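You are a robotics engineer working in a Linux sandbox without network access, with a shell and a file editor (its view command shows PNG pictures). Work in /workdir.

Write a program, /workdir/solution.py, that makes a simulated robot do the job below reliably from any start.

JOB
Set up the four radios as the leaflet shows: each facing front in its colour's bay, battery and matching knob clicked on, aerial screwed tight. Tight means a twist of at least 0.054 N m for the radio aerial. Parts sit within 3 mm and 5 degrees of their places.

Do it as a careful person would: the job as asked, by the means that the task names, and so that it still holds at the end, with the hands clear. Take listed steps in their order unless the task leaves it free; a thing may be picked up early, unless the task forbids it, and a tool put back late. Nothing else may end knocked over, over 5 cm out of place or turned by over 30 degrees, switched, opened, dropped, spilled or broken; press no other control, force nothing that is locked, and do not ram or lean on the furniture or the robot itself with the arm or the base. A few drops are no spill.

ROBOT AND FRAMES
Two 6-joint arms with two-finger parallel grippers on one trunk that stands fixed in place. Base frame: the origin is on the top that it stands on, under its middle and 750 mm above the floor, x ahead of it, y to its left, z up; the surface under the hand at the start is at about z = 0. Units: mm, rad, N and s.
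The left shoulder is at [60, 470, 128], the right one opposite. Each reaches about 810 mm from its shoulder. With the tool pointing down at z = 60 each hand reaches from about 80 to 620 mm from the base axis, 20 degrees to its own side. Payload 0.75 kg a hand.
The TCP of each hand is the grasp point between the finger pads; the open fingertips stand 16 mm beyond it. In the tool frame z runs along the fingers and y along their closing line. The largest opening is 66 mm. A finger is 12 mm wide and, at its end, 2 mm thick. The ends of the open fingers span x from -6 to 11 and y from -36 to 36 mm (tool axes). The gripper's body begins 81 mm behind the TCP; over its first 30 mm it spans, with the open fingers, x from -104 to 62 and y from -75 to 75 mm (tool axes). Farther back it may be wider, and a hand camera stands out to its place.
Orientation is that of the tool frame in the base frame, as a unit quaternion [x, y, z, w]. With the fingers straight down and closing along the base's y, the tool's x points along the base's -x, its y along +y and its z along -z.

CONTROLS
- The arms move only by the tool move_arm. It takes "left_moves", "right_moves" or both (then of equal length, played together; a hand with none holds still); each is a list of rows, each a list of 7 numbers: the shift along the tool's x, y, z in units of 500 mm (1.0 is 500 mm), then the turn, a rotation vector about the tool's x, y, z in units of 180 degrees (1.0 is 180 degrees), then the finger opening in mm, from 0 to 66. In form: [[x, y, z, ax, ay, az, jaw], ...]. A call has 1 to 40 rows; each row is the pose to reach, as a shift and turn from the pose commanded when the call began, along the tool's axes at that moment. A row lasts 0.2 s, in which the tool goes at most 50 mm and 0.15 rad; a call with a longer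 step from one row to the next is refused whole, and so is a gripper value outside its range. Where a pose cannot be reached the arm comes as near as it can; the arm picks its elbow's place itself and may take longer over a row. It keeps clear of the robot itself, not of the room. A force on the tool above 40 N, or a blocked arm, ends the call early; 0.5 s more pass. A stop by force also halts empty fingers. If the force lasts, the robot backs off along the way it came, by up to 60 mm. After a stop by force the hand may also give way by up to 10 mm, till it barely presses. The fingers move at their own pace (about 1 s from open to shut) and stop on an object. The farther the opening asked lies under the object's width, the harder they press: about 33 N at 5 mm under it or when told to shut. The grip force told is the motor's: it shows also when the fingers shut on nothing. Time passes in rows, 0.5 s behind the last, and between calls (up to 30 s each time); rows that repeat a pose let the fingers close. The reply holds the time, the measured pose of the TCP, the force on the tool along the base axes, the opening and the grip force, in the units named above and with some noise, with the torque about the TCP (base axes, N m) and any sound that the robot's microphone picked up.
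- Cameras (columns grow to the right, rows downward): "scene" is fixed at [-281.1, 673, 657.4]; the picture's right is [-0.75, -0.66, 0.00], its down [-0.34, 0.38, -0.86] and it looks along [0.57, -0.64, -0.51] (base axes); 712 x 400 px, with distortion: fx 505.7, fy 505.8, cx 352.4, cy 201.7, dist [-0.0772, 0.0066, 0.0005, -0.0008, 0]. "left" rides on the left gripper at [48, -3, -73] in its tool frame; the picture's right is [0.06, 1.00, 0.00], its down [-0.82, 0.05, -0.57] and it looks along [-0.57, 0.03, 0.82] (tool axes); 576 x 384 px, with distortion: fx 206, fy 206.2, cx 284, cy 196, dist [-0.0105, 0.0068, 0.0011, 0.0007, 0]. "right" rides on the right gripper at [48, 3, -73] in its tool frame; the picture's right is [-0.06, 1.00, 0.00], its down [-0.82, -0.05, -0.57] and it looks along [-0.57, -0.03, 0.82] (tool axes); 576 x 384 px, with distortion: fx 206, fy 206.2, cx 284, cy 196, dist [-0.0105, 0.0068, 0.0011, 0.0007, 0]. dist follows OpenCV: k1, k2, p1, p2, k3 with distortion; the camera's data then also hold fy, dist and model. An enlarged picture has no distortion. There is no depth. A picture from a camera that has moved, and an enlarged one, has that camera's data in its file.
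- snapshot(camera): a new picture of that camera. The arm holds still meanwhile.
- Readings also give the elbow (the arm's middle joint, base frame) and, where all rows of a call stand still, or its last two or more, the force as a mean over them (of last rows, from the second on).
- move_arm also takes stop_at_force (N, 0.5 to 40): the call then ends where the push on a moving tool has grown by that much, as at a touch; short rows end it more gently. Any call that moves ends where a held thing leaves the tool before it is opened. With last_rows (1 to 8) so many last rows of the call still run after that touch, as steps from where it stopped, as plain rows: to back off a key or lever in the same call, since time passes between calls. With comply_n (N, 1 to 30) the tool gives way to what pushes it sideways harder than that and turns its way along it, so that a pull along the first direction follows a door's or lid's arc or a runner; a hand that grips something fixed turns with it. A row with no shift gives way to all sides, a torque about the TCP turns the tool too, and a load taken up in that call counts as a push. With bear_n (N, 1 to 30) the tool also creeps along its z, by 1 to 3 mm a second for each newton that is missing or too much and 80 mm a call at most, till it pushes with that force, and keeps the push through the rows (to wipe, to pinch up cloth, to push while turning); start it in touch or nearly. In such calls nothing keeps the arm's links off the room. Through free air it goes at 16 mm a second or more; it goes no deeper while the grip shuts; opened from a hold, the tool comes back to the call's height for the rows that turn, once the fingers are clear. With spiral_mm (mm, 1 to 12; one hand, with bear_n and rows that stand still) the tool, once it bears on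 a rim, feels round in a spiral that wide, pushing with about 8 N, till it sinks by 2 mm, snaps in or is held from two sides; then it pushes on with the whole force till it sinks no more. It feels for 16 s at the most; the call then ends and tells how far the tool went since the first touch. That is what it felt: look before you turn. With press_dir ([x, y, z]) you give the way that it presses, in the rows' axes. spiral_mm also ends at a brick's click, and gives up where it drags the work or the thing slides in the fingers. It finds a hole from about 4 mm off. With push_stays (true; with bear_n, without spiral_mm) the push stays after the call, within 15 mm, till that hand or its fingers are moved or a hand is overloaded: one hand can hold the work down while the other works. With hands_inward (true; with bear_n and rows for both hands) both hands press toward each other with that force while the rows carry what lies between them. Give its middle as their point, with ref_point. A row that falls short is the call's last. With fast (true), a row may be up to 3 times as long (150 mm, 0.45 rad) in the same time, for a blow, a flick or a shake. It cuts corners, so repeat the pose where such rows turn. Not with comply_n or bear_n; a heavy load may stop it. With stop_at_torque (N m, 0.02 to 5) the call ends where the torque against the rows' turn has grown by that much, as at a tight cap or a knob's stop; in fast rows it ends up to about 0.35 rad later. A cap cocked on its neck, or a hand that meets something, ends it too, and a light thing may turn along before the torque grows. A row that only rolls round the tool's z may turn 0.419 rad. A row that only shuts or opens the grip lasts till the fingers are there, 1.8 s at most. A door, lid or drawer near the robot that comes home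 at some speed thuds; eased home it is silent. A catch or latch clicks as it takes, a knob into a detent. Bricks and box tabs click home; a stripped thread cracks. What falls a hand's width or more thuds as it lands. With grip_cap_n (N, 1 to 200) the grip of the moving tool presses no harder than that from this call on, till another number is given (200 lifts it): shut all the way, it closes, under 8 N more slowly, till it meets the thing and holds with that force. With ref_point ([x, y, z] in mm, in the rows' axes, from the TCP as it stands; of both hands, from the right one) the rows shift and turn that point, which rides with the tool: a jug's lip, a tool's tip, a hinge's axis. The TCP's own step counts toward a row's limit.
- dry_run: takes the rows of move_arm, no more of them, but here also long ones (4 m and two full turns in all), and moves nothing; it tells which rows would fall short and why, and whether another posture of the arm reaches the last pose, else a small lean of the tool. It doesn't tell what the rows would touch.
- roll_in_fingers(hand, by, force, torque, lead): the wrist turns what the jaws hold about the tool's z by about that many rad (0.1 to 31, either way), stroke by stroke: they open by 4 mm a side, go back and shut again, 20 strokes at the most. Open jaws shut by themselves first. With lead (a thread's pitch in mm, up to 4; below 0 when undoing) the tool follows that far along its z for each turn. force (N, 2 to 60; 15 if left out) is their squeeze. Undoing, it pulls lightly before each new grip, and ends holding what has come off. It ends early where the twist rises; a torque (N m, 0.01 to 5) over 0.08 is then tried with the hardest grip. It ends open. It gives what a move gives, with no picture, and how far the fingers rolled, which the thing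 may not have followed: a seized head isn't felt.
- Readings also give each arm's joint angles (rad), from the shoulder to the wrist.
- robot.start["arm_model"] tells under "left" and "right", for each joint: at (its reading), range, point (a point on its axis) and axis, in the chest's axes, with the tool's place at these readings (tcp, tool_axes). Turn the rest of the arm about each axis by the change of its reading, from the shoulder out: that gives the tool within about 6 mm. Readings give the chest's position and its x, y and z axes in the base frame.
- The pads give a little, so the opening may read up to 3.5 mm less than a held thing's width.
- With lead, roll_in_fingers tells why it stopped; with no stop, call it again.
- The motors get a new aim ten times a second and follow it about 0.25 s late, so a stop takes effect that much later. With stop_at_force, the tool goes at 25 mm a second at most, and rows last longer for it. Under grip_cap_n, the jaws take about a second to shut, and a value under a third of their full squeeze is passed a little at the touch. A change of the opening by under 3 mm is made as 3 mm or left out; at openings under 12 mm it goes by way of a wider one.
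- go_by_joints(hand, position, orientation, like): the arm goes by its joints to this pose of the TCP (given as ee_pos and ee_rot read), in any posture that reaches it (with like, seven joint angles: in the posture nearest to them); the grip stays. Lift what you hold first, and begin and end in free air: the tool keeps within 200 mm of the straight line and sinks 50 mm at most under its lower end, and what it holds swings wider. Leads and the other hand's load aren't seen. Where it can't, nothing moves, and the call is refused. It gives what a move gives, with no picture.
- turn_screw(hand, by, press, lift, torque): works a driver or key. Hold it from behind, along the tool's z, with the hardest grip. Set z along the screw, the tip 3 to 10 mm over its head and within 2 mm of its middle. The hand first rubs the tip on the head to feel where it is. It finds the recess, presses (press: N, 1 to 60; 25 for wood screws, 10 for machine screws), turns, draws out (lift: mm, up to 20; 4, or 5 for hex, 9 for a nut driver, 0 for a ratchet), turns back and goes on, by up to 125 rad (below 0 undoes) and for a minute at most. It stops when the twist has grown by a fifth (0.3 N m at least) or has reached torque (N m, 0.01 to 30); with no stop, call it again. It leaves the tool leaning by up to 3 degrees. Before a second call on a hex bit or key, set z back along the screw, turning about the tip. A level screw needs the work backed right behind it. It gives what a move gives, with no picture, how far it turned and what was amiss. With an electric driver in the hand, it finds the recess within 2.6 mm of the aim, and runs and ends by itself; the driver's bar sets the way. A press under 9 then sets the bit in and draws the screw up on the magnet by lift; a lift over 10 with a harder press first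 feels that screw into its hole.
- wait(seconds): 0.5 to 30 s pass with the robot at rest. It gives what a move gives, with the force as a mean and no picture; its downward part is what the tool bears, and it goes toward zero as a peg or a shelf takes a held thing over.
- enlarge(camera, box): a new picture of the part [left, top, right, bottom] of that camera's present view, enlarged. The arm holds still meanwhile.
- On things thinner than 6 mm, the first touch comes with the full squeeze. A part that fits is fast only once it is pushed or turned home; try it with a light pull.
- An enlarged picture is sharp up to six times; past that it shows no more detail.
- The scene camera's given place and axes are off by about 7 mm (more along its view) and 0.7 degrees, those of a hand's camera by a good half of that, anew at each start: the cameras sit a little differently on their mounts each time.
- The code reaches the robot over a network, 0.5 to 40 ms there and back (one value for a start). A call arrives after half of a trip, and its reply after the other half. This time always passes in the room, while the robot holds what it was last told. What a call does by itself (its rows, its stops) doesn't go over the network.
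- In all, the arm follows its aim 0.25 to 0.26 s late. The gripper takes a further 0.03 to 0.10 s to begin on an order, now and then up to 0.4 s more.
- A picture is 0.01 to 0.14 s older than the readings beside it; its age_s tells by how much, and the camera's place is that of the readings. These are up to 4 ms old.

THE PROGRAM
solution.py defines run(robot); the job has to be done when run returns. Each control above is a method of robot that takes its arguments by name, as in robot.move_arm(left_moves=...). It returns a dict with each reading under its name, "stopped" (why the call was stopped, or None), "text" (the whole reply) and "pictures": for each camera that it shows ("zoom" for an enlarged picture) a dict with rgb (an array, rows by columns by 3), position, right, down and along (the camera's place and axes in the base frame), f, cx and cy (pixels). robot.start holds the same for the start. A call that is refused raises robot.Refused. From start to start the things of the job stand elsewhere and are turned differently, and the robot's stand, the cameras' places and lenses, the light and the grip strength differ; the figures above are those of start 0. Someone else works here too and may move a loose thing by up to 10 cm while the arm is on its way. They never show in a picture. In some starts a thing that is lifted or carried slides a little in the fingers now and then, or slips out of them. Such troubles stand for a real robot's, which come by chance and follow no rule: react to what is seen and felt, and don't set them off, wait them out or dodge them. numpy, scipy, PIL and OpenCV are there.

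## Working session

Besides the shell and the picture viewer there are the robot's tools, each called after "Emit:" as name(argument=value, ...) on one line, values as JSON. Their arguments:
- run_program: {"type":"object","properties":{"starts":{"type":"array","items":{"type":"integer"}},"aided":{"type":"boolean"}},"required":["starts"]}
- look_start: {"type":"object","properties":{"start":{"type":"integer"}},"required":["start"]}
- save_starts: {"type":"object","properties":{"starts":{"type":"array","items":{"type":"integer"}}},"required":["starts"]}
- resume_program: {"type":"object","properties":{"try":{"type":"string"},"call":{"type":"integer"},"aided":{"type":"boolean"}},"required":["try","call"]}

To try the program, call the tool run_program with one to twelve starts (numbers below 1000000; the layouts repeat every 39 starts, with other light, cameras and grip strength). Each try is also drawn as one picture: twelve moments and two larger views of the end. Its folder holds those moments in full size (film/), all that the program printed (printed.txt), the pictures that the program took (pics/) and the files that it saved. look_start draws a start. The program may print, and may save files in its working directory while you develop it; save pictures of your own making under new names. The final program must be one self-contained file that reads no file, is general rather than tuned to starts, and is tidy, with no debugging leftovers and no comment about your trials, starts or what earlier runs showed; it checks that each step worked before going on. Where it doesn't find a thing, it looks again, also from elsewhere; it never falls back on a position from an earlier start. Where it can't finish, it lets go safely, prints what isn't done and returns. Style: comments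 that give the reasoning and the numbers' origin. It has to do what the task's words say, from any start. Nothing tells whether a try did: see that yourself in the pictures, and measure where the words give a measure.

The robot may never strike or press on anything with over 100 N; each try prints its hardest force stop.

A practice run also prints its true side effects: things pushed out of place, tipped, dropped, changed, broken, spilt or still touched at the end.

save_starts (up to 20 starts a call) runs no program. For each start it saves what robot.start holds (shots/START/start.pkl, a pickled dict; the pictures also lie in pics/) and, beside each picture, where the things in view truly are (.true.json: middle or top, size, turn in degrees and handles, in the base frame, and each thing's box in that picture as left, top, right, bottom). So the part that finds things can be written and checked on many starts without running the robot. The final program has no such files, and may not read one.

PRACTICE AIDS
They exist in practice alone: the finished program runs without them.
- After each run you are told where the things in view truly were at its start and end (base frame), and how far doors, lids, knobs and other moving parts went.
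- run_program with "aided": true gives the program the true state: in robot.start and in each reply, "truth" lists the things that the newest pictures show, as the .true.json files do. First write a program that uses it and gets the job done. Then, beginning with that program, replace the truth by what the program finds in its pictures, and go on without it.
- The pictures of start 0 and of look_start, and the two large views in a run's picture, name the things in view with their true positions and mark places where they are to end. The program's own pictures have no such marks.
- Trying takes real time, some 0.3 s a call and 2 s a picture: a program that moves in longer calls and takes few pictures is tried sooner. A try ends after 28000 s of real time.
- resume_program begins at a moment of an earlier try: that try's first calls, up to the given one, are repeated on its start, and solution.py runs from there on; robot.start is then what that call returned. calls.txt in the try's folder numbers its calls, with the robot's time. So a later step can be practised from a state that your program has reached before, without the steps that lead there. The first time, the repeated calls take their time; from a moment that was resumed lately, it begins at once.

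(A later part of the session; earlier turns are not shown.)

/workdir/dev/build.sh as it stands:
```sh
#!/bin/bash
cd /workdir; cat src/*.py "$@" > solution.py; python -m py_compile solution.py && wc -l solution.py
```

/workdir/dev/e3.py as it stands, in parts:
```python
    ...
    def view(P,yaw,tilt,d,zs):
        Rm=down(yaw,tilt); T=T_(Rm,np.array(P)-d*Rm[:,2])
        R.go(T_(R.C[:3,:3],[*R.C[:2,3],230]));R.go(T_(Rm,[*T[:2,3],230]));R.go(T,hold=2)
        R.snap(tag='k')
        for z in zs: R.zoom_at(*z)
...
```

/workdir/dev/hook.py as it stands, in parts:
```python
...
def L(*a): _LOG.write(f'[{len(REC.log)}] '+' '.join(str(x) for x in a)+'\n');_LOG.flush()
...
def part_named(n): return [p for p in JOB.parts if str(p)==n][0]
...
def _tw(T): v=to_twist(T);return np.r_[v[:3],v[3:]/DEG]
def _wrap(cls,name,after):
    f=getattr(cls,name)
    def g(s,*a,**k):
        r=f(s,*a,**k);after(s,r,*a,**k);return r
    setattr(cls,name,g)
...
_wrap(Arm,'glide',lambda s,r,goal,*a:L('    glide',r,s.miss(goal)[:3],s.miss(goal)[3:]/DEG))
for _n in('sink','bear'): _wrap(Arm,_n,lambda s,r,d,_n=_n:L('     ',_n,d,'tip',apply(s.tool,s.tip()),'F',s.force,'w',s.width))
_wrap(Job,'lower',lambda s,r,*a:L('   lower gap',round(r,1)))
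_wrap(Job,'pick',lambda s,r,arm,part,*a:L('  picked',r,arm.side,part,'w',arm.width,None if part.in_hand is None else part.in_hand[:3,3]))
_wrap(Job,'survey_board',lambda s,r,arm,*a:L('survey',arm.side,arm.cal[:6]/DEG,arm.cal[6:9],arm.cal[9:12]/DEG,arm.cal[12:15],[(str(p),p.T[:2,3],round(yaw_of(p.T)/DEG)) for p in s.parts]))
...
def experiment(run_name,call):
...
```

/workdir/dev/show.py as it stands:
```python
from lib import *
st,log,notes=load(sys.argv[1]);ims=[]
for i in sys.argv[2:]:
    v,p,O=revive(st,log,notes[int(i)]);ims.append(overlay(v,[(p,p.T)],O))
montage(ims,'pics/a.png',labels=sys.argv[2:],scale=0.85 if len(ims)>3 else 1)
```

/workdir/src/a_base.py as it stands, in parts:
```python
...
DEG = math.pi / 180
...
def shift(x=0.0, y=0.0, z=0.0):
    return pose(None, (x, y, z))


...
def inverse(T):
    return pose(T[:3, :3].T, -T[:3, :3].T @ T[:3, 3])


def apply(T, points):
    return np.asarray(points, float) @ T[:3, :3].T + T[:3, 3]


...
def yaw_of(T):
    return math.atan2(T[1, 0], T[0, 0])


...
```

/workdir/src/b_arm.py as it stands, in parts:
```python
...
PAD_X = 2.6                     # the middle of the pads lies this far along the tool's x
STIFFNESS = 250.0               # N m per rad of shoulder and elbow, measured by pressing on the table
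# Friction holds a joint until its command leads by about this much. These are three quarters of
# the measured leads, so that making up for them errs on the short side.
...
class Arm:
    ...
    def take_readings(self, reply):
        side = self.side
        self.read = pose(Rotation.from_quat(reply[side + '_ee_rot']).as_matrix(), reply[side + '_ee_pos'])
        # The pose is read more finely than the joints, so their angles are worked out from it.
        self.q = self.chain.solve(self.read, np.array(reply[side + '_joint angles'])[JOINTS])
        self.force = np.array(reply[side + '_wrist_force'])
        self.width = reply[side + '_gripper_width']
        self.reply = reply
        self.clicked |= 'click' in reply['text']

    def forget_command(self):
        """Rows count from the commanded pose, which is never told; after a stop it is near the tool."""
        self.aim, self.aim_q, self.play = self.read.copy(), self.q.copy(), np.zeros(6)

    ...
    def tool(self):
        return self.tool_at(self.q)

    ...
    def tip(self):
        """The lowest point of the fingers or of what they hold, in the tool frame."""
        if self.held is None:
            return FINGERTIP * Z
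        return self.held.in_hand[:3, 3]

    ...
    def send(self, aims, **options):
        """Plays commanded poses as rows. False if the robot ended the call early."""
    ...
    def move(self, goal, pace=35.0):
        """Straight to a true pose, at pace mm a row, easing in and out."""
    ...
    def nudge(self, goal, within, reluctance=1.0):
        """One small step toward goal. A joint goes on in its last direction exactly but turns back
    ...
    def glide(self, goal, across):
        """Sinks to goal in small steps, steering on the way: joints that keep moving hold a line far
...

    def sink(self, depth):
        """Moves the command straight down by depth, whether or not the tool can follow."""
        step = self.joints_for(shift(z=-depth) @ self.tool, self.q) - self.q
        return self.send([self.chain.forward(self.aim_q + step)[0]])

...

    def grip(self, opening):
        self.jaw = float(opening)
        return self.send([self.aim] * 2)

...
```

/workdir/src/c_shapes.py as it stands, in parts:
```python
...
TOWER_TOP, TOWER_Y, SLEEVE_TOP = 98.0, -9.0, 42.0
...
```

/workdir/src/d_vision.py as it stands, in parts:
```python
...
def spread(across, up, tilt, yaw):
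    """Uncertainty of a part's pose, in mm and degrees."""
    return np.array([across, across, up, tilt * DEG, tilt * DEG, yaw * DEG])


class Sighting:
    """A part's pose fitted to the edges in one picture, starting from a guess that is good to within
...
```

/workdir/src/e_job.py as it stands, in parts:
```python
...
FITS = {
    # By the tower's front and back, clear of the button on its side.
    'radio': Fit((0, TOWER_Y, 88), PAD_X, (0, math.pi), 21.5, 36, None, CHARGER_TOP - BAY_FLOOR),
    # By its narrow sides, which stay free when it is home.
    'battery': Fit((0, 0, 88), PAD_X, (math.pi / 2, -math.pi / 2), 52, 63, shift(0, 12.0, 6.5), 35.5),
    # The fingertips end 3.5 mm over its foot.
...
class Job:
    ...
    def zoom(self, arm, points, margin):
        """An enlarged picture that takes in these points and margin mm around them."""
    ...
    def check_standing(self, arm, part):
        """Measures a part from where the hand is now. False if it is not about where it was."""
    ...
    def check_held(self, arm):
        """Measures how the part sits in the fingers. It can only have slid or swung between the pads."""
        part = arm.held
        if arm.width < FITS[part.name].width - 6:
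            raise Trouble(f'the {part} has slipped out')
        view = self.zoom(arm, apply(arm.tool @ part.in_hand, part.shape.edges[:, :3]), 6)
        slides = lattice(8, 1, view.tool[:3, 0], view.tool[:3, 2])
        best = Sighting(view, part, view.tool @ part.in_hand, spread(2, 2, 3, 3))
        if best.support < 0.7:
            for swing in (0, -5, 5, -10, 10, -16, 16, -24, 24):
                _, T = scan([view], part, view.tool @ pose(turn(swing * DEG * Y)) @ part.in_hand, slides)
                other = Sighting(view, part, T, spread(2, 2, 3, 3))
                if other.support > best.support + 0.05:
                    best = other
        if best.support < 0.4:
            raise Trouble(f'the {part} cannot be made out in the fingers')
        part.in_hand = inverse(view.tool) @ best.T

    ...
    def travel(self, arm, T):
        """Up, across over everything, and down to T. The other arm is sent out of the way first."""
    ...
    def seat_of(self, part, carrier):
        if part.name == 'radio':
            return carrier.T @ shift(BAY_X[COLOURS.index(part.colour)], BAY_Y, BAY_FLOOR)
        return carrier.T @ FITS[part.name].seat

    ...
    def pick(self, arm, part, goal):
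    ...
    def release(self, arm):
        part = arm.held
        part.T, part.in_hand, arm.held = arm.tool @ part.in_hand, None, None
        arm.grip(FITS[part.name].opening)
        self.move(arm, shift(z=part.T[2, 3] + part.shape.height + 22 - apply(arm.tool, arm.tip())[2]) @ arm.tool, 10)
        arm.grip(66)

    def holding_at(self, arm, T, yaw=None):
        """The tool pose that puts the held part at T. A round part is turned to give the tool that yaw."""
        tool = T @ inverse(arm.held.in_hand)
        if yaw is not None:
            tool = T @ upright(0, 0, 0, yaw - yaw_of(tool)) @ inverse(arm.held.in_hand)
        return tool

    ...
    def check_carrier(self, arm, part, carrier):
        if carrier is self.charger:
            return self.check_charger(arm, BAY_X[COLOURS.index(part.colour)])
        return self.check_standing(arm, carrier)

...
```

```bash
cd /workdir; python - <<'E'
s=open('src/b_arm.py').read()
a=s.index("    def sink(self, depth):");b=s.index("    def grip(self, opening):")
s=s[:a]+'''    def press(self, force, **options):
        """Creeps along the tool's z until it pushes with that force."""
        self.send([self.aim] * 3, bear_n=force, **options)
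        self.forget_command()

'''+s[b:]
s=s.replace("self.clicked |= 'click' in reply['text']","self.clicked |= 'snap' in reply['text'] or 'click' in reply['text']")
s=s.replace("STIFFNESS = 250.0               # N m per rad of shoulder and elbow, measured by pressing on the table\n","")
open('src/b_arm.py','w').write(s)
s=open('src/e_job.py').read()
s=s.replace("""        best = Sighting(view, part, view.tool @ part.in_hand, spread(2, 2, 3, 3))
        if best.support < 0.7:
""","""        # One picture tells the distance of a small round part only to 2 mm, so its height is mostly kept.
        doubt = spread(2, 0.3, 0.7, 3) if part.shape.is_round else spread(2, 2, 3, 3)
        best = Sighting(view, part, view.tool @ part.in_hand, doubt)
        if best.support < 0.55:
""").replace("""                other = Sighting(view, part, T, spread(2, 2, 3, 3))
                if other.support > best.support + 0.05:""","""                other = Sighting(view, part, T, doubt)
                if other.support > best.support + 0.1:""")
open('src/e_job.py','w').write(s)
s=open('dev/hook.py').read()
s=s.replace("""for _n in('sink','bear'): _wrap(Arm,_n,lambda s,r,d,_n=_n:L('     ',_n,d,'tip',apply(s.tool,s.tip()),'F',s.force,'w',s.width))
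_wrap(Job,'lower',lambda s,r,*a:L('   lower gap',round(r,1)))
""","""_wrap(Arm,'press',lambda s,r,d,**k:L('     press',d,k,'tip',apply(s.tool,s.tip()),'F',s.force,'w',s.width,'t',s.reply['time_s']))
""")
open('dev/hook.py','w').write(s)
E
cat > dev/x2.py <<'E'
@experiment('011_start0',163)
def _(job,arm):
    carrier=part_named('red radio')
    for name,F,o in (('battery',20,(0,2)),('red knob',18,(1.5,1)),('aerial',6,(1,-1.5))):
        part=max([p for p in job.parts if str(p)==name],key=lambda p:p.T[1,3]);fit=FITS[part.name]
        job.pick(arm,part,job.seat_of(part,carrier))
        yaw=yaw_of(carrier.T)-90*DEG if part.shape.is_round else None
        def over(h,o=(0,0)): return shift(z=h)@job.holding_at(arm,job.seat_of(part,carrier)@shift(*o),yaw)
        def where(): return _tw(inverse(job.seat_of(part,carrier))@arm.tool@part.in_hand)
        if name=='battery':
            job.travel(arm,over(TOWER_TOP+6,(0,6)));job.check_held(arm);job.check_carrier(arm,part,carrier);job.move(arm,over(fit.entry+20,(0,4)),12)
        else: job.travel(arm,over(fit.entry+20))
        job.check_held(arm);job.check_carrier(arm,part,carrier)
        arm.glide(over(fit.entry+9,o),0.5);job.check_held(arm);job.check_carrier(arm,part,carrier)
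        arm.glide(over(fit.entry+3,o),0.5)
        L('TRY',name,where(),arm.reply['time_s'])
        arm.press(3);L('TOUCH',where());job.check_held(arm)
        arm.press(8 if name!='aerial' else F,spiral_mm=4);L('SPIRAL',where());job.check_held(arm);job.check_carrier(arm,part,carrier);L(where())
        if name!='aerial':
            arm.press(F);L('PUSH',where());job.check_held(arm)
        else:
            for k in range(6):
                r=job.robot.roll_in_fingers(hand=arm.side,by=6,force=10,torque=0.06,lead=1.0)
                arm.take_readings(r);arm.forget_command();L('ROLL',where(),arm.force,r['left_wrist_torque'],arm.width,r['time_s'],[t for t in r.get('truth',[]) if 'aerial' in t['name']][:0])
                job.zoom(arm,apply(job.seat_of(part,carrier),[(0,0,0),(0,0,30)]),15)
                if r['stopped']: break
        job.release(arm);part.T=job.seat_of(part,carrier)
        job.check_standing(arm,part);job.check_carrier(arm,part,carrier)
E
dev/build.sh dev/hook.py dev/x2.py
```

```text
1411 solution.py
```

Emit:
resume_program(try="011_start0", call=163, aided=true)

```text
start 0: the program ran to its end; ended at 388 s after 120 calls; force stops 0; side effects: none; picture: runs/013_start0/film.png
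truly, at the start (base frame, mm): radio charger middle [258.0, -42.0, 17.0], turned -96.0 degrees; red crew radio middle [368.0, -425.0, 63.0], turned -90.0 degrees; yellow crew radio middle [364.0, 319.0, 63.0], turned -90.0 degrees; green crew radio middle [383.0, -301.0, 63.0], turned -149.0 degrees; blue crew radio middle [376.0, 210.0, 63.0], turned -2.0 degrees; radio battery middle [298.0, -425.0, 55.0], turned -90.0 degrees; red channel knob middle [220.0, 292.0, 18.0], turned -90.0 degrees; radio aerial middle [224.0, -396.0, 40.0], turned -90.0 degrees; yellow channel knob middle [220.0, 172.0, 18.0], turned -90.0 degrees; radio battery middle [298.0, -305.0, 55.0], turned -90.0 degrees; green channel knob middle [222.0, -428.0, 18.0], turned -59.0 degrees; radio aerial middle [224.0, -276.0, 40.0], turned -90.0 degrees; radio battery middle [294.0, 199.0, 55.0], turned -90.0 degrees; blue channel knob middle [224.0, -332.0, 18.0], turned -90.0 degrees; radio aerial middle [220.0, 228.0, 40.0], turned -90.0 degrees; crew radio parts board middle [296.0, -365.0, 12.0], turned -90.0 degrees
truly, at the end (base frame, mm): radio charger middle [258.0, -42.0, 17.0], turned -96.0 degrees; red crew radio middle [285.0, 72.0, 66.0], turned -96.0 degrees; yellow crew radio middle [364.0, 319.0, 63.0], turned -90.0 degrees; green crew radio middle [383.0, -301.0, 63.0], turned -149.0 degrees; blue crew radio middle [376.0, 210.0, 63.0], turned -2.0 degrees; radio battery middle [298.0, -425.0, 55.0], turned -90.0 degrees; red channel knob middle [274.0, 60.0, 120.0], turned 18.0 degrees; radio aerial middle [224.0, -396.0, 40.0], turned -90.0 degrees; radio battery middle [297.0, 71.0, 75.0], turned -96.0 degrees; yellow channel knob middle [220.0, 172.0, 18.0],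 turned -90.0 degrees; radio aerial middle [317.0, 170.0, 16.0], turned 128.0 degrees; radio battery middle [298.0, -305.0, 55.0], turned -90.0 degrees; green channel knob middle [222.0, -428.0, 18.0], turned -59.0 degrees; radio aerial middle [224.0, -276.0, 40.0], turned -90.0 degrees; radio battery middle [294.0, 199.0, 55.0], turned -90.0 degrees; blue channel knob middle [224.0, -332.0, 18.0], turned -90.0 degrees
```

```bash
cd /workdir; grep -v 'sight.*charger' runs/013_start0/log.txt | cut -c1-300
```

```text
[167]     sight 0 battery  sup 0.87 n 111 d [ 0.4 -0.8  1.8 -0.  -0.2 -0.4]
[174]     glide True [-0.5  0.1 -1. ] [0.2 0.1 0. ]
[177]     sight 1 battery held sup 0.75 n 137 d [ 1.4  1.7  0.3  0.6 -0.6 -0. ]
[177]   picked True left battery w 51.1 [ 3.9  1.  88.5]
[181]     sight 2 battery held sup 0.77 n 137 d [-0.   0.1  0.1  0.  -0.  -0. ]
[182]     sight 3 red radio  sup 1.00 n 45 d [ 0.7 -0.7 -0.1  0.  -0.  -0.3]
[184]     sight 4 battery held sup 0.75 n 137 d [-0.  0.  0.  0.  0.  0.]
[185]     sight 5 red radio  sup 1.00 n 42 d [-0.1  0.2  0.2  0.  -0.   0.1]
[189]     glide False [-0.4  1.1 -1. ] [0.2 0.1 0.3]
[190]     sight 6 battery held sup 0.75 n 137 d [ 0.  0.  0.  0. -0.  0.]
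[191]     sight 7 red radio  sup 0.98 n 43 d [-0.2 -0.   0.   0.  -0.  -0.1]
[193]     glide False [ 1.1 -1.1  0.4] [-0.4 -0.3  0.4]
[193] TRY battery [-0.9  0.8 38.1 -0.3  0.4 -0.4] 254.2
[194]      press 3 {} tip [307.8  70.6  53.8] F [ 0.1 -1.2  4.3] w 51.1 t 255.4
[194] TOUCH [ 0.1  1.5 34.3 -0.1  0.  -0.3]
[195]     sight 8 battery held sup 0.74 n 137 d [-0. -0.  0. -0.  0.  0.]
[196]   !! move_arm ['the left tool went since the first touch: [0.0, 0.0, -7.5]', 'stopped in row 3 (left hand): it sank and bears again, or is held from two sides; the commanded pose is now the measured one']
[196]      press 8 {'spiral_mm': 4} tip [307.1  70.   32.6] F [-0.1 -1.7  4.8] w 51.1 t 259.1
[196] SPIRAL [ 0.7  0.9 13.  -0.1 -0.  -0.1]
[197]     sight 9 battery held sup 0.69 n 138 d [-0.2  1.1 -0.2  0.9  0.1 -0.2]
[198]     sight 10 red radio  sup 0.96 n 105 d [-0.6 -0.   0.  -0.   0.1 -0.1]
[198] [ 1.1  2.  12.8  0.8 -0.  -0.2]
[199]      press 20 {} tip [308.5  69.7  29.7] F [-2.2  2.4  8. ] w 51.1 t 260.5
[199] PUSH [ 1.4  2.3 10.2  1.2 -0.8 -0.3]
[200]     sight 11 battery held sup 0.73 n 139 d [ 0.6  1.4 -0.5  1.2 -0.6  0.8]
[204]     sight 12 battery  sup 0.37 n 102 d [-3.  -6.   0.3 -0.  -0.1 -0.6]
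[205]     sight 13 red radio  sup 0.82 n 130 d [ 0.4  0.   0.1 -0.   0.   0.1]
[208]     sight 14 red knob  sup 0.97 n 79 d [ 0.2 -2.   1.1  0.  -0.  -0. ]
[215]     glide False [ 0.3  0.6 -0. ] [-0.   0.2  0.1]
[218]     sight 15 red knob held sup 0.80 n 79 d [-0.5 -0.3  0.1  0.2 -0.1 -0. ]
[218]   picked True left red knob w 15.5 [ 2.4  0.2 18.7]
[222]     sight 16 red knob held sup 0.71 n 79 d [ 0.   0.1  0.1  0.1 -0.1 -0. ]
[223]     sight 17 red radio  sup 0.88 n 161 d [ 0.   1.5 -0.5 -0.   0.2  0.1]
[226]     glide True [-0.3  0.3 -1.6] [0.4 0.4 0.4]
[227]     sight 18 red knob held sup 0.77 n 79 d [ 0.   0.   0.1  0.  -0.1 -0. ]
[228]     sight 19 red radio  sup 0.85 n 155 d [-0.1  0.2 -0.1 -0.1 -0.1 -0. ]
[231]     glide False [ 0.1  0.5 -1.9] [-0.2  0.2 -0. ]
[231] TRY red knob [   2.     1.    13.4   -0.2    0.4 -149.9] 292.1
[232]      press 3 {} tip [286.6  57.9 119.2] F [0.2 0.6 8.2] w 15.5 t 293.2
[232] TOUCH [   2.     1.1    8.7   -0.     0.3 -149.9]
[233]     sight 20 red knob held sup 0.68 n 79 d [ 0.   0.   0.   0.1  0.  -0. ]
[234]   !! move_arm ['the left tool went since the first touch: [-1.5, 2.1, -7.7]', 'stopped in row 3 (left hand): it sank and bears again, or is held from two sides; the commanded pose is now the measured one']
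[234]      press 8 {'spiral_mm': 4} tip [284.8  59.5 111.5] F [-0.1 -1.2  6.4] w 15.5 t 299.6
[234] SPIRAL [   0.6   -0.9    1.     1.5    0.7 -149.6]
[235]     sight 21 red knob held sup 0.80 n 79 d [-0.  0.  0. -0.  0. -0.]
[236]     sight 22 red radio  sup 0.89 n 122 d [ 0.6 -0.5  0.2 -0.  -0.  -0.5]
[236] [   0.3   -0.3    0.8    1.5    0.9 -149.1]
[237]      press 18 {} tip [285.7  57.5 111.4] F [-1.7  0.7 14.1] w 15.5 t 301.0
[237] PUSH [   2.     0.8    0.6    3.     1.2 -149.1]
[238]     sight 23 red knob held sup 0.78 n 79 d [ 0.   0.   0.  -0.1  0.  -0. ]
[242]     sight 24 red knob  sup 0.81 n 79 d [ 0.3 -0.   1.2 -0.   0.  -0. ]
[243]     sight 25 red radio  sup 0.88 n 152 d [-0.2 -0.2 -1.   0.1  0.  -0.3]
[247]     sight 26 aerial  sup 0.84 n 75 d [ 1.7 -1.6  1.3  0.1 -0.   0. ]
[254]     glide False [-2.1  1.2 -1.4] [-0.1  0.6 -0.1]
[257]     sight 27 aerial held sup 0.85 n 61 d [ 0.9 -0.2  0.1  0.1  0.4 -0. ]
[257]   picked True left aerial w 12.7 [ 2.3 -0.1 36.8]
[261]     sight 28 aerial held sup 0.83 n 63 d [ 0.  -0.   0.   0.1 -0.   0. ]
[262]     sight 29 red radio  sup 0.92 n 133 d [-0.   0.3  0.8  0.1  0.1  0.6]
[265]     glide False [-1.1 -0.2 -1.1] [-0.6 -0.3  0.3]
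[266]     sight 30 aerial held sup 0.83 n 63 d [ 0.   0.1  0.   0.1 -0.1  0. ]
[267]     sight 31 red radio  sup 0.90 n 117 d [-0.1 -0.1  0.5 -0.  -0.  -0.2]
[269]     glide False [ 0.5  0.4 -0.1] [-0.7 -0.1 -0.2]
[269] TRY aerial [  1.4  -1.9   9.6   0.7   0.6 134.7] 331.1
[270]      press 3 {} tip [286.2  84.7 117.2] F [ 0.1 -1.5 10.5] w 12.7 t 332.3
[270] TOUCH [  1.3  -1.9   6.1   0.7   0.6 134.7]
[271]     sight 32 aerial held sup 0.82 n 62 d [ 0.1  0.1  0.   0.3 -0.3  0. ]
[272]   !! move_arm ['the left tool went since the first touch: [6.9, 7.8, -6.8]', 'stopped in row 3 (left hand): it sank and bears again, or is held from two sides; the commanded pose is now the measured one']
[272]      press 6 {'spiral_mm': 4} tip [293.1  92.2 110.4] F [0.2 0.4 1.8] w 12.7 t 345.6
[272] SPIRAL [ -7.    4.   -0.7   0.8   0.2 134.8]
[273]     sight 33 aerial held sup 0.84 n 61 d [ 0.6 -0.4 -0.1 -0.4 -1.   0. ]
[274]     sight 34 red radio  sup 0.88 n 136 d [ 0.7  0.5 -0.3 -0.   0.   1.4]
[274] [ -8.1   4.7  -0.5   1.7  -0.8 133.3]
[275]   !! roll_in_fingers ['fingers rolled: 6.004', 'strokes: 3']
[275] ROLL [ -9.6   5.5  -2.4   0.2   0.6 -30.4] [ 0.7 -0.4  0.5] [0.03, 0.0, 0.02] 22.3 364.5 []
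[277]   !! roll_in_fingers ['fingers rolled: 0.698', 'strokes: 1', 'stopped: the grip shut on nothing']
[277] ROLL [ -8.4   5.   -4.5   1.2  -0.9 110. ] [ 0.5 -1.5  1.1] [0.12, 0.03, 0.03] 0.0 382.8 []
[282]     sight 35 aerial  sup 0.39 n 107 d [-8.2 -5.1  0.1  0.  -0.   0. ]
[283]     sight 36 red radio  sup 0.80 n 154 d [-0.1 -0.7  0.2  0.1  0.1 -0.8]
```

```bash
cd /workdir; sed -i 's/    def press(self, force, \*\*options):/    def press(self, force, rows=3, **options):/; s/self.send(\[self.aim\] \* 3, bear_n=force/self.send([self.aim] * rows, bear_n=force/' src/b_arm.py
sed -i "s/lambda s,r,d,\*\*k:L('     press',d,k/lambda s,r,d,*a,**k:L('     press',d,k/" dev/hook.py
cat > dev/x3.py <<'E'
@experiment('013_start0',269)
def _(job,arm):
    carrier=part_named('red radio');part=arm.held;fit=FITS['aerial']
    yaw=yaw_of(carrier.T)-90*DEG
    def over(h,o=(0,0)): return shift(z=h)@job.holding_at(arm,job.seat_of(part,carrier)@shift(*o),yaw)
    def where(): return _tw(inverse(job.seat_of(part,carrier))@arm.tool@part.in_hand)[:5]
    for k in range(14):
        job.move(arm,over(fit.entry+13),8)
        arm.glide(over(fit.entry+8),0.5);job.check_held(arm);job.check_carrier(arm,part,carrier)
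        arm.glide(over(fit.entry+2),0.5);a=where()
        arm.press(2,6);b=where();F=arm.force
        job.check_held(arm);job.check_carrier(arm,part,carrier);L('TOUCH',a,b,where(),F)
E
dev/build.sh dev/hook.py dev/x3.py
```

```text
1395 solution.py
```

Emit:
resume_program(try="013_start0", call=269, aided=true)

```text
start 0: the program ran to its end; ended at 415 s after 134 calls; force stops 0; side effects: crew radios aerial2 is still touched; picture: runs/014_start0/film.png
truly, at the start (base frame, mm): radio charger middle [258.0, -42.0, 17.0], turned -96.0 degrees; red crew radio middle [368.0, -425.0, 63.0], turned -90.0 degrees; yellow crew radio middle [364.0, 319.0, 63.0], turned -90.0 degrees; green crew radio middle [383.0, -301.0, 63.0], turned -149.0 degrees; blue crew radio middle [376.0, 210.0, 63.0], turned -2.0 degrees; radio battery middle [298.0, -425.0, 55.0], turned -90.0 degrees; red channel knob middle [220.0, 292.0, 18.0], turned -90.0 degrees; radio aerial middle [224.0, -396.0, 40.0], turned -90.0 degrees; yellow channel knob middle [220.0, 172.0, 18.0], turned -90.0 degrees; radio battery middle [298.0, -305.0, 55.0], turned -90.0 degrees; green channel knob middle [222.0, -428.0, 18.0], turned -59.0 degrees; radio aerial middle [224.0, -276.0, 40.0], turned -90.0 degrees; radio battery middle [294.0, 199.0, 55.0], turned -90.0 degrees; blue channel knob middle [224.0, -332.0, 18.0], turned -90.0 degrees; radio aerial middle [220.0, 228.0, 40.0], turned -90.0 degrees; crew radio parts board middle [296.0, -365.0, 12.0], turned -90.0 degrees
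truly, at the end (base frame, mm): radio charger middle [258.0, -42.0, 17.0], turned -96.0 degrees; red crew radio middle [285.0, 73.0, 65.0], turned -96.0 degrees; yellow crew radio middle [364.0, 319.0, 63.0], turned -90.0 degrees; green crew radio middle [383.0, -301.0, 63.0], turned -149.0 degrees; blue crew radio middle [376.0, 210.0, 63.0], turned -2.0 degrees; radio battery middle [298.0, -425.0, 55.0], turned -90.0 degrees; red channel knob middle [274.0, 61.0, 120.0], turned 22.0 degrees; radio aerial middle [224.0, -396.0, 40.0], turned -90.0 degrees; radio battery middle [297.0, 72.0, 74.0], turned -97.0 degrees; yellow channel knob middle [220.0, 172.0, 18.0], turned -90.0 degrees; radio aerial middle [278.0, 84.0, 148.0], turned -52.0 degrees; radio battery middle [298.0, -305.0, 55.0], turned -90.0 degrees; green channel knob middle [222.0, -428.0, 18.0], turned -59.0 degrees; radio aerial middle [224.0, -276.0, 40.0], turned -90.0 degrees; radio battery middle [294.0, 199.0, 55.0], turned -90.0 degrees; blue channel knob middle [224.0, -332.0, 18.0], turned -90.0 degrees
```

```bash
cd /workdir; grep 'TOUCH\|!!' runs/014_start0/log.txt | cut -c1-300; grep sight runs/014_start0/log.txt | tail -4;  python dev/show.py 014_start0 50 51 54 55
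```

```text
[279] TOUCH [ 0.3  0.7 10.5  0.6  1.5] [0.7 1.2 4.  0.5 1.4] [0.5 0.9 4.3 0.6 1.5] [0.6 0.6 1.7]
[289] TOUCH [ 1.  -0.5 10.2  1.   0.8] [3.  1.2 6.1 0.8 0.6] [2.7 1.3 6.3 1.  0.8] [ 1.  -1.4  2.8]
[297] TOUCH [-0.4  0.   9.3  0.2  0.1] [-0.3  0.3  3.   0.  -0.1] [0.3 0.1 3.  0.  0.4] [ 0.8 -4.5  1.5]
[308] TOUCH [ 0.5  0.2 10.2  1.3  0.6] [1.4 2.2 5.  1.6 0.4] [0.3 1.5 3.9 0.2 1.6] [-0.4 -1.9 -0.3]
[319] TOUCH [ 0.5 -0.5 10.9  1.2  1.4] [1.4 0.3 4.7 1.3 1.3] [0.7 0.  5.1 1.8 1.7] [ 0.7 -1.1  0.3]
[328] TOUCH [ 0.8 -0.   9.7 -0.8 -0.1] [ 1.2  1.   3.  -0.9 -0.2] [ 0.7  1.   3.3 -0.2  0.7] [-1.8 -2.4  6.1]
[337] TOUCH [ 0.2 -0.3 13.1  0.7  0.4] [ 0.7 -0.4  7.4  0.6  0.4] [ 0.7 -0.5  7.5  0.8  0.5] [ 0.1 -1.5  1.5]
[346] TOUCH [-0.1  0.7  9.6  0.8  1.5] [2.  2.5 6.8 0.5 1.1] [2.  2.2 6.8 1.  1.3] [-1.1 -1.1  7.3]
[355] TOUCH [ 0.1  1.  10.6  0.1 -0.6] [ 0.8  1.3  6.5 -0.1 -1.1] [ 0.8  1.4  6.7 -0.  -1.1] [ 1.3 -3.   4.8]
[365] TOUCH [-1.  -0.2  9.6  0.6  1.8] [0.6 1.6 6.4 0.6 1.3] [0.5 1.4 6.4 0.7 1.3] [-1.5 -0.8  5.2]
[374] TOUCH [ 0.4 -0.  11.1  1.1  0.6] [2.5 1.7 6.8 0.7 0. ] [2.5 1.7 6.9 0.7 0.1] [-1.  -0.8  6.8]
[383] TOUCH [-0.2  1.1 11.1  0.4  1.9] [2.1 2.7 7.3 0.  1.4] [2.1 2.6 7.4 0.1 1.5] [ 0.3 -0.6  1.7]
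[392] TOUCH [ 0.9  0.3 10.5 -0.  -0.5] [ 0.5 -0.   5.4 -0.1 -0.6] [ 0.5 -0.2  5.2 -0.1 -0.6] [ 2.2 -3.2  0.8]
[403] TOUCH [0.5 0.4 9.3 0.4 1.4] [2.  2.  6.9 0.1 1.1] [1.9 1.8 6.9 0.1 1.1] [ 0.2 -1.1  8.7]
[396]     sight 52 aerial held sup 0.83 n 65 d [ 0. -0. -0.  0. -0. -0.]
[397]     sight 53 red radio  sup 0.91 n 124 d [-0.1 -0.2  0.  -0.  -0.  -0.1]
[402]     sight 54 aerial held sup 0.83 n 65 d [ 0.  0. -0.  0. -0. -0.]
[403]     sight 55 red radio  sup 0.93 n 115 d [ 0.2  0.2 -0.   0.  -0.   0.1]
```

View /workdir/pics/a.png

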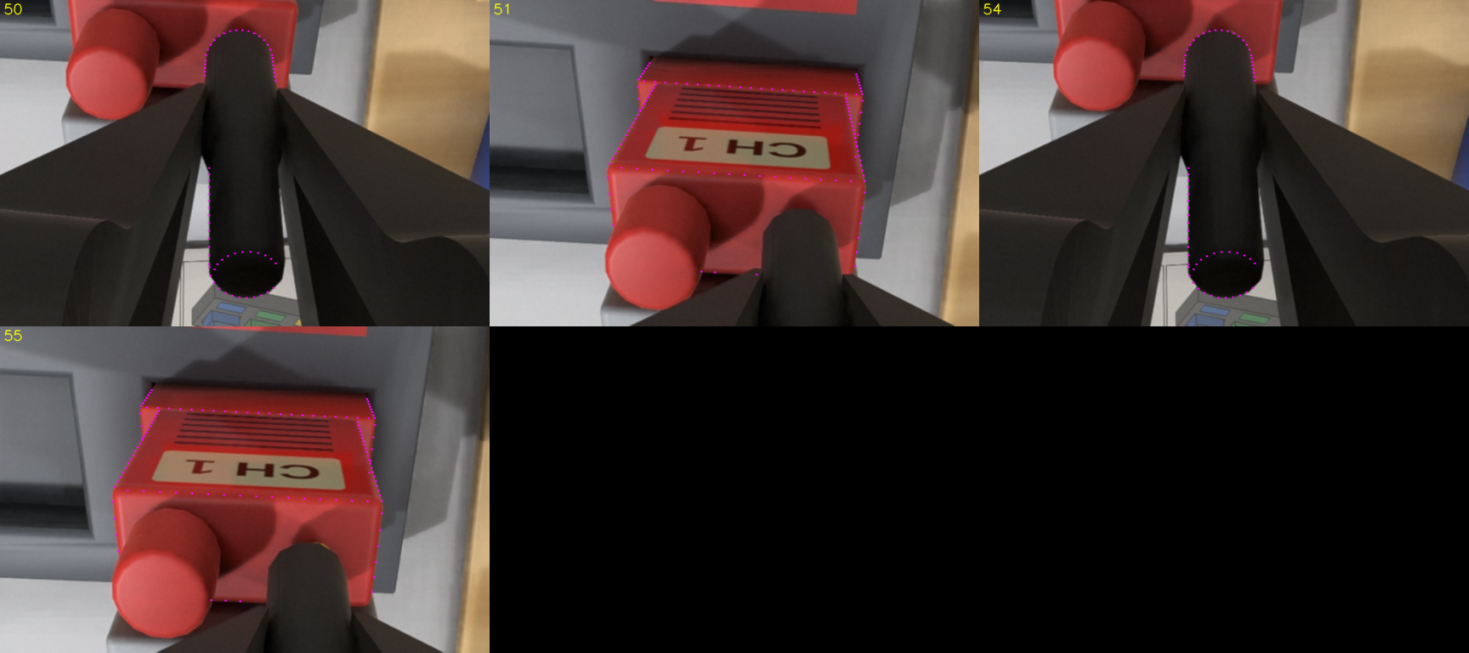

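```bash
cd /workdir; cat > dev/x4.py <<'E'
@experiment('013_start0',269)
def _(job,arm):
    carrier=part_named('red radio');part=arm.held;fit=FITS['aerial'];rng=np.random.default_rng(1)
    yaw=yaw_of(carrier.T)-90*DEG
    def over(h,o=(0,0)): return shift(z=h)@job.holding_at(arm,job.seat_of(part,carrier)@shift(*o),yaw)
    def where(): return _tw(inverse(job.seat_of(part,carrier))@arm.tool@part.in_hand)[:5]
    within=np.array([.4,.4,1.5,.8*DEG,.8*DEG,.8*DEG])
    for k in range(24):
        job.move(arm,shift(z=fit.entry+13-where()[2])@arm.tool,8)
        a=rng.uniform(0,7);o=1.8*np.array([np.cos(a),np.sin(a)])
        arm.glide(over(fit.entry+8,o),0.5);job.check_held(arm);job.check_carrier(arm,part,carrier)
        free=arm.force[2];touched=False;L('TRIAL',k,o)
        for i in range(14):
            gap=where()[2];push=arm.force[2]-free
            if gap<fit.entry-2.3: L('  IN',i);break
            if push>3 and not touched:
                touched=True
                if k%2:
                    t=arm.reply['time_s'];arm.press(4,spiral_mm=2+k%4//2);job.check_held(arm);job.check_carrier(arm,part,carrier);L('  SP',2+k%4//2,where(),round(arm.reply['time_s']-t,1));break
            down=2 if push<2 else 0.7 if push<5 else 0
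            arm.nudge(over(gap-down,(0,0) if touched else o),within);L('   n',where(),arm.force)
E
dev/build.sh dev/hook.py dev/x4.py
```

```text
1404 solution.py
```

Emit:
resume_program(try="013_start0", call=269, aided=true)

```text
start 0: the program ran to its end; ended at 704 s after 370 calls; force stops 0; side effects: crew radios aerial2 is still touched; picture: runs/015_start0/film.png
truly, at the start (base frame, mm): radio charger middle [258.0, -42.0, 17.0], turned -96.0 degrees; red crew radio middle [368.0, -425.0, 63.0], turned -90.0 degrees; yellow crew radio middle [364.0, 319.0, 63.0], turned -90.0 degrees; green crew radio middle [383.0, -301.0, 63.0], turned -149.0 degrees; blue crew radio middle [376.0, 210.0, 63.0], turned -2.0 degrees; radio battery middle [298.0, -425.0, 55.0], turned -90.0 degrees; red channel knob middle [220.0, 292.0, 18.0], turned -90.0 degrees; radio aerial middle [224.0, -396.0, 40.0], turned -90.0 degrees; yellow channel knob middle [220.0, 172.0, 18.0], turned -90.0 degrees; radio battery middle [298.0, -305.0, 55.0], turned -90.0 degrees; green channel knob middle [222.0, -428.0, 18.0], turned -59.0 degrees; radio aerial middle [224.0, -276.0, 40.0], turned -90.0 degrees; radio battery middle [294.0, 199.0, 55.0], turned -90.0 degrees; blue channel knob middle [224.0, -332.0, 18.0], turned -90.0 degrees; radio aerial middle [220.0, 228.0, 40.0], turned -90.0 degrees; crew radio parts board middle [296.0, -365.0, 12.0], turned -90.0 degrees
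truly, at the end (base frame, mm): radio charger middle [258.0, -42.0, 17.0], turned -96.0 degrees; red crew radio middle [286.0, 72.0, 69.0], turned -96.0 degrees; yellow crew radio middle [364.0, 319.0, 63.0], turned -90.0 degrees; green crew radio middle [383.0, -301.0, 63.0], turned -149.0 degrees; blue crew radio middle [376.0, 210.0, 63.0], turned -2.0 degrees; radio battery middle [298.0, -425.0, 55.0], turned -90.0 degrees; red channel knob middle [276.0, 58.0, 124.0], turned 31.0 degrees; radio aerial middle [224.0, -396.0, 40.0], turned -90.0 degrees; radio battery middle [297.0, 71.0, 69.0], turned -96.0 degrees; yellow channel knob middle [220.0, 172.0, 18.0], turned -90.0 degrees; radio aerial middle [278.0, 83.0, 148.0], turned -52.0 degrees; radio battery middle [298.0, -305.0, 55.0], turned -90.0 degrees; green channel knob middle [222.0, -428.0, 18.0], turned -59.0 degrees; radio aerial middle [224.0, -276.0, 40.0], turned -90.0 degrees; radio battery middle [294.0, 199.0, 55.0], turned -90.0 degrees; blue channel knob middle [224.0, -332.0, 18.0], turned -90.0 degrees
```

```bash
cd /workdir; grep -v 'sight\|glide\|press' runs/015_start0/log.txt | cut -c1-110 | sed 's/the left tool went since the first touch//' | head -120
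```

```text
[273] TRIAL 0 [-1.6 -0.8]
[274]    n [-1.6 -0.5 13.   0.8  0.1] [ 1.4 -3.8  0.3]
[275]    n [-2.  -0.3 10.2  0.5 -0. ] [ 2.2 -4.4  0.7]
[276]    n [-2.1 -1.6  8.1  0.1 -0.2] [ 2.  -3.7  2.1]
[277]    n [-1.4 -0.8  8.2 -0.1 -0.5] [ 0.9 -3.4  0.8]
[278]    n [-1.6 -0.7  6.6 -0.  -0.6] [ 1.  -2.7  2.2]
[279]    n [-1.5 -0.6  6.6 -0.4 -0.9] [ 1.  -2.8  4.8]
[280]    n [-0.9 -0.2  6.5 -1.  -0.9] [ 0.9 -2.8  4.1]
[281]    n [ 0.3  0.8  5.3 -1.3 -1.6] [ 1.6 -2.8  1.3]
[282]    n [-0.5  0.1  3.3 -1.3 -1.4] [ 2.8 -3.4  3.5]
[282]   IN 9
[286] TRIAL 1 [1.7 0.7]
[287]    n [ 1.3 -0.2 12.5 -0.4  1. ] [-1.6  4.5 -3.4]
[288]    n [ 1.9  0.9 11.1 -0.3  1.2] [-2.1  5.6 -2.4]
[289]    n [ 2.4  0.9  8.8 -0.2  1.6] [-2.1  3.8 -2.8]
[290]    n [2.3 1.4 7.8 0.1 1.8] [-1.   2.7 -2.1]
[291]    n [2.1 1.1 7.3 0.2 2.2] [-1.6  3.1 -3.4]
[292]    n [2.  1.1 7.2 0.3 2.2] [-1.4  2.1 -2. ]
[293]    n [2.  1.2 6.8 0.3 2.2] [-1.8  0.5 -1.8]
[294]    n [2.2 1.2 5.1 0.4 2.4] [-0.8  0.6 -1.7]
[295]    n [2.3 1.1 4.7 0.3 2.6] [-0.8 -0.2 -2.7]
[296]    n [1.4 0.4 3.9 0.6 3. ] [-1.5  2.4 -1.7]
[296]   IN 10
[300] TRIAL 2 [1.  1.5]
[301]    n [ 0.4  2.3 13.9  0.1 -0.7] [ 2.3 -4.1  0.4]
[302]    n [ 0.9  1.5 12.4  0.1 -0.7] [ 1.7 -3.4  0. ]
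[303]    n [ 1.6  1.7 11.6 -0.  -0.8] [ 2.1 -3.9  0.9]
[304]    n [ 0.8  1.4  9.8 -0.  -0.8] [ 1.6 -3.9  1.2]
[305]    n [ 0.8  1.2  8.1 -0.  -0.8] [ 2.6 -3.2 -0.7]
[306]    n [ 1.1  1.2  6.7 -0.1 -1. ] [ 1.9 -3.4  0.4]
[307]    n [ 1.1  1.2  5.9 -0.4 -1.6] [ 1.2 -2.3  3.6]
[308]    n [ 1.1  1.1  4.6 -0.5 -1.8] [ 1.6 -2.2  1.9]
[309]    n [ 0.7  0.4  2.7  0.  -1.6] [-0.6  2.6  3.7]
[309]   IN 9
[313] TRIAL 3 [1.7 0.6]
[314]    n [ 1.   0.6 13.6  0.5  0.8] [-0.7  2.8 -2.8]
[315]    n [ 1.4  0.8 13.1  0.5  0.7] [-1.3  1.6 -1.4]
[316]    n [ 1.5  0.8 12.4  0.6  0.7] [-1.1  2.3 -1.5]
[317]    n [ 1.7  0.9 10.8  0.9  0.9] [-1.6  3.3 -3. ]
[318]    n [ 2.   0.8 10.   0.9  0.9] [-1.4  2.7 -1.7]
[319]    n [2.1 0.7 9.3 1.  1. ] [-1.6  3.9 -2.3]
[320]    n [2.6 1.1 7.3 1.3 1.5] [-1.2  4.1 -3.1]
[321]    n [2.7 1.1 7.3 1.3 1.5] [ 0.7  0.7 -1.3]
[322]    n [2.  0.5 7.3 1.5 1.7] [-0.8  0.6 -3.9]
[323]    n [2.  0.5 7.4 1.5 1.7] [-0.2  1.5 -2.4]
[324]    n [2.1 0.5 7.  1.4 1.9] [-0.3  0.5 -1.5]
[325]    n [2.  0.5 6.8 1.5 1.9] [-1.3  1.6 -1.7]
[326]    n [2.1 0.5 6.6 1.5 1.9] [-0.9 -1.7 -1.4]
[327]    n [2.1 0.1 6.6 1.7 1.9] [-0.4 -1.3 -0.6]
[331] TRIAL 4 [-1.   1.5]
[332]    n [-0.7  2.1 13.3 -0.6 -0.1] [ 0.7 -5.2 -0.5]
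[333]    n [-0.9  1.7 11.5 -0.5 -0.2] [ 1.1 -6.4  0.1]
[334]    n [-0.8  2.1  9.8 -0.7 -0.3] [ 0.6 -6.2 -0.1]
[335]    n [-1.1  2.1  7.3 -0.7 -0.5] [ 1.9 -8.   0.3]
[336]    n [-1.4  1.6  5.4 -0.7 -0.5] [ 2.5 -8.  -0.5]
[337]    n [-1.   1.2  5.  -0.2 -0.7] [ 1.9 -6.7 -1.7]
[338]    n [-1.   1.2  4.6 -0.2 -0.7] [ 0.6 -6.3 -0.3]
[339]    n [-0.9  1.3  3.8 -0.4 -0.8] [ 1.7 -5.5 -0.4]
[339]   IN 8
[343] TRIAL 5 [-1.8  0.3]
[344]    n [-2.1  1.5 19.1  0.1  2. ] [-0.6  2.5  0. ]
[345]    n [-1.7  1.3 17.   0.3  2.2] [-0.6  3.8 -0.9]
[346]    n [-1.3  0.4 16.9  0.3  2.2] [-0.9  2.3  0.1]
[347]    n [-2.3  0.9 16.1  0.9  2.2] [ 1.  -0.5  1.7]
[348]    n [-3.2  1.  15.   1.9  2.1] [-1.5  2.2 -1. ]
[349]    n [-2.1 -0.8 14.   2.1  2.3] [-1.   3.8 -2.1]
[350]    n [-2.3 -0.5 13.3  2.2  2.4] [-1.5  2.7 -0.7]
[351]    n [-1.1  0.   8.   1.4  1. ] [ 1.7 -3.7  0.3]
[352]    n [-1.2  0.8  6.7  0.9 -0. ] [ 1.8 -4.1  1.7]
[353]    n [-1.6  0.6  6.7  0.8 -0.3] [ 2.6 -4.1  2.1]
[354]   !! move_arm [': [0.5, -1.9, -3.7]']
[356]   SP 2 [0.5 0.4 3.3 0.1 0.1] 17.3
[360] TRIAL 6 [ 1.6 -0.8]
[361]    n [ 2.6 -4.6 10.7  0.6  1.3] [-2.3  0.4 -2.7]
[362]    n [ 2.3 -0.3  8.8  0.5  1.4] [-3.9  2.8 -2.3]
[363]    n [ 2.4 -0.1  8.2  0.5  2. ] [-3.3  2.6 -3.3]
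[364]    n [2.4 0.1 8.2 0.5 2. ] [-3.   0.8 -1.1]
[365]    n [2.3 0.1 8.1 0.5 2.1] [-1.   0.2 -2.4]
[366]    n [ 1.  -0.3  7.3  0.9  2.6] [-1.6  0.2 -1.6]
[367]    n [ 1.  -0.3  6.9  0.8  2.7] [-0.8 -0.5 -1.2]
[368]    n [ 1.1 -0.3  6.7  0.8  2.7] [-1.   1.1 -1.7]
[369]    n [ 1.1 -0.3  6.7  0.8  2.7] [ 0.6  0.8 -1.1]
[370]    n [ 1.  -0.2  6.5  0.7  3. ] [-0.1  0.6 -0.7]
[371]    n [ 1.1 -0.4  6.4  0.4  3.2] [-0.2 -0.2 -1.4]
[372]    n [ 1.8 -0.6  6.1  0.2  3.2] [-0.5  2.9 -1.5]
[373]    n [ 1.9 -0.6  6.   0.2  3.2] [-2.1  2.6  0.7]
[374]    n [ 1.8 -0.6  5.8  0.3  3.3] [-2.2  1.6 -1.4]
[378] TRIAL 7 [-1.7  0.5]
[379]    n [-2.6  0.5 12.8 -0.5  0.8] [ 2.2 -4.4  0.2]
[380]    n [-1.6 -0.2 12.4 -0.1  0.1] [ 1.5 -2.8  1.1]
[381]    n [-1.6 -0.1 10.5  0.3 -0.4] [ 2.2 -3.5  0.5]
[382]    n [-1.5  0.4  9.3  0.3 -0.7] [ 1.6 -3.3  1.1]
[383]    n [-1.3  0.6  8.6  0.3 -0.7] [ 1.1 -3.   1.5]
[384]    n [-0.7  0.7  7.5  0.1 -1. ] [ 1.2 -4.   2.9]
[385]    n [-1.5 -0.7  4.9 -0.1 -0.9] [ 2.6 -5.  -0.7]
[386]    n [-1.4 -0.5  4.3  0.  -1.2] [ 1.5 -4.8  2.7]
[387]    n [-1.   0.2  4.4 -0.  -1.4] [ 1.9 -5.1  4. ]
[388]   !! move_arm [': [0.1, -0.8, -0.8]']
[390]   SP 3 [ 0.5  0.3  3.4  0.2 -0.6] 17.2
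[394] TRIAL 8 [-1.4 -1.2]
[395]    n [-1.2 -1.8  9.7  0.5  1.3] [-1.3  3.8 -1.3]
[396]    n [-0.9 -0.4  9.5  0.3  1.1] [-0.9  1.4 -0.4]
[397]    n [-0.8 -0.4  8.   0.5  1.4] [-1.3  2.5  0.3]
[398]    n [-0.7 -0.3  7.9  0.5  1.4] [-1.3  2.   0.3]
[399]    n [-1.2 -0.5  7.9  0.6  1.5] [-1.2  0.5  0.1]
[400]    n [-1.5 -1.9  8.   0.4  2.3] [-1.2  3.3 -0.5]
[401]    n [-2.  -1.2  7.8  0.3  2.3] [-1.5  2.2  1. ]
[402]    n [-1.8 -1.1  7.5  0.3  2.3] [-1.3  1.7  1.9]
[403]    n [-0.2 -0.4  4.7  0.6  2.6] [-1.1  1.3 -2.4]
[404]    n [ 0.  -0.2  4.5  0.5  2.7] [-1.9  3.6 -1.5]
[405]    n [0.2 0.4 4.4 0.5 2.6] [-2.2  3.8  0.9]
[406]    n [0.4 0.4 4.3 0.4 2.5] [-1.8  3.   0.8]
[407]    n [0.4 0.4 4.3 0.4 2.5] [-2.3  3.6  0.5]
[408]    n [0.5 0.5 4.3 0.4 2.5] [-1.7  2.4  0.5]
[412] TRIAL 9 [1.8 0.3]
[413]    n [ 1.3  1.3 13.5 -0.6 -0.3] [ 2.6 -4.2  0.8]
[414]    n [ 1.8 -0.2 12.2 -0.9 -0.1] [ 2.2 -4.   0.1]
[415]    n [ 1.5 -0.3 10.7 -0.9 -0.1] [ 1.1 -3.1  1.5]
[416]    n [ 1.8  0.5  8.6 -1.1 -0.3] [ 1.4 -4.5  1.1]
[417]    n [ 2.1  1.1  8.3 -1.3 -0.6] [ 1.2 -3.1  1.5]
```

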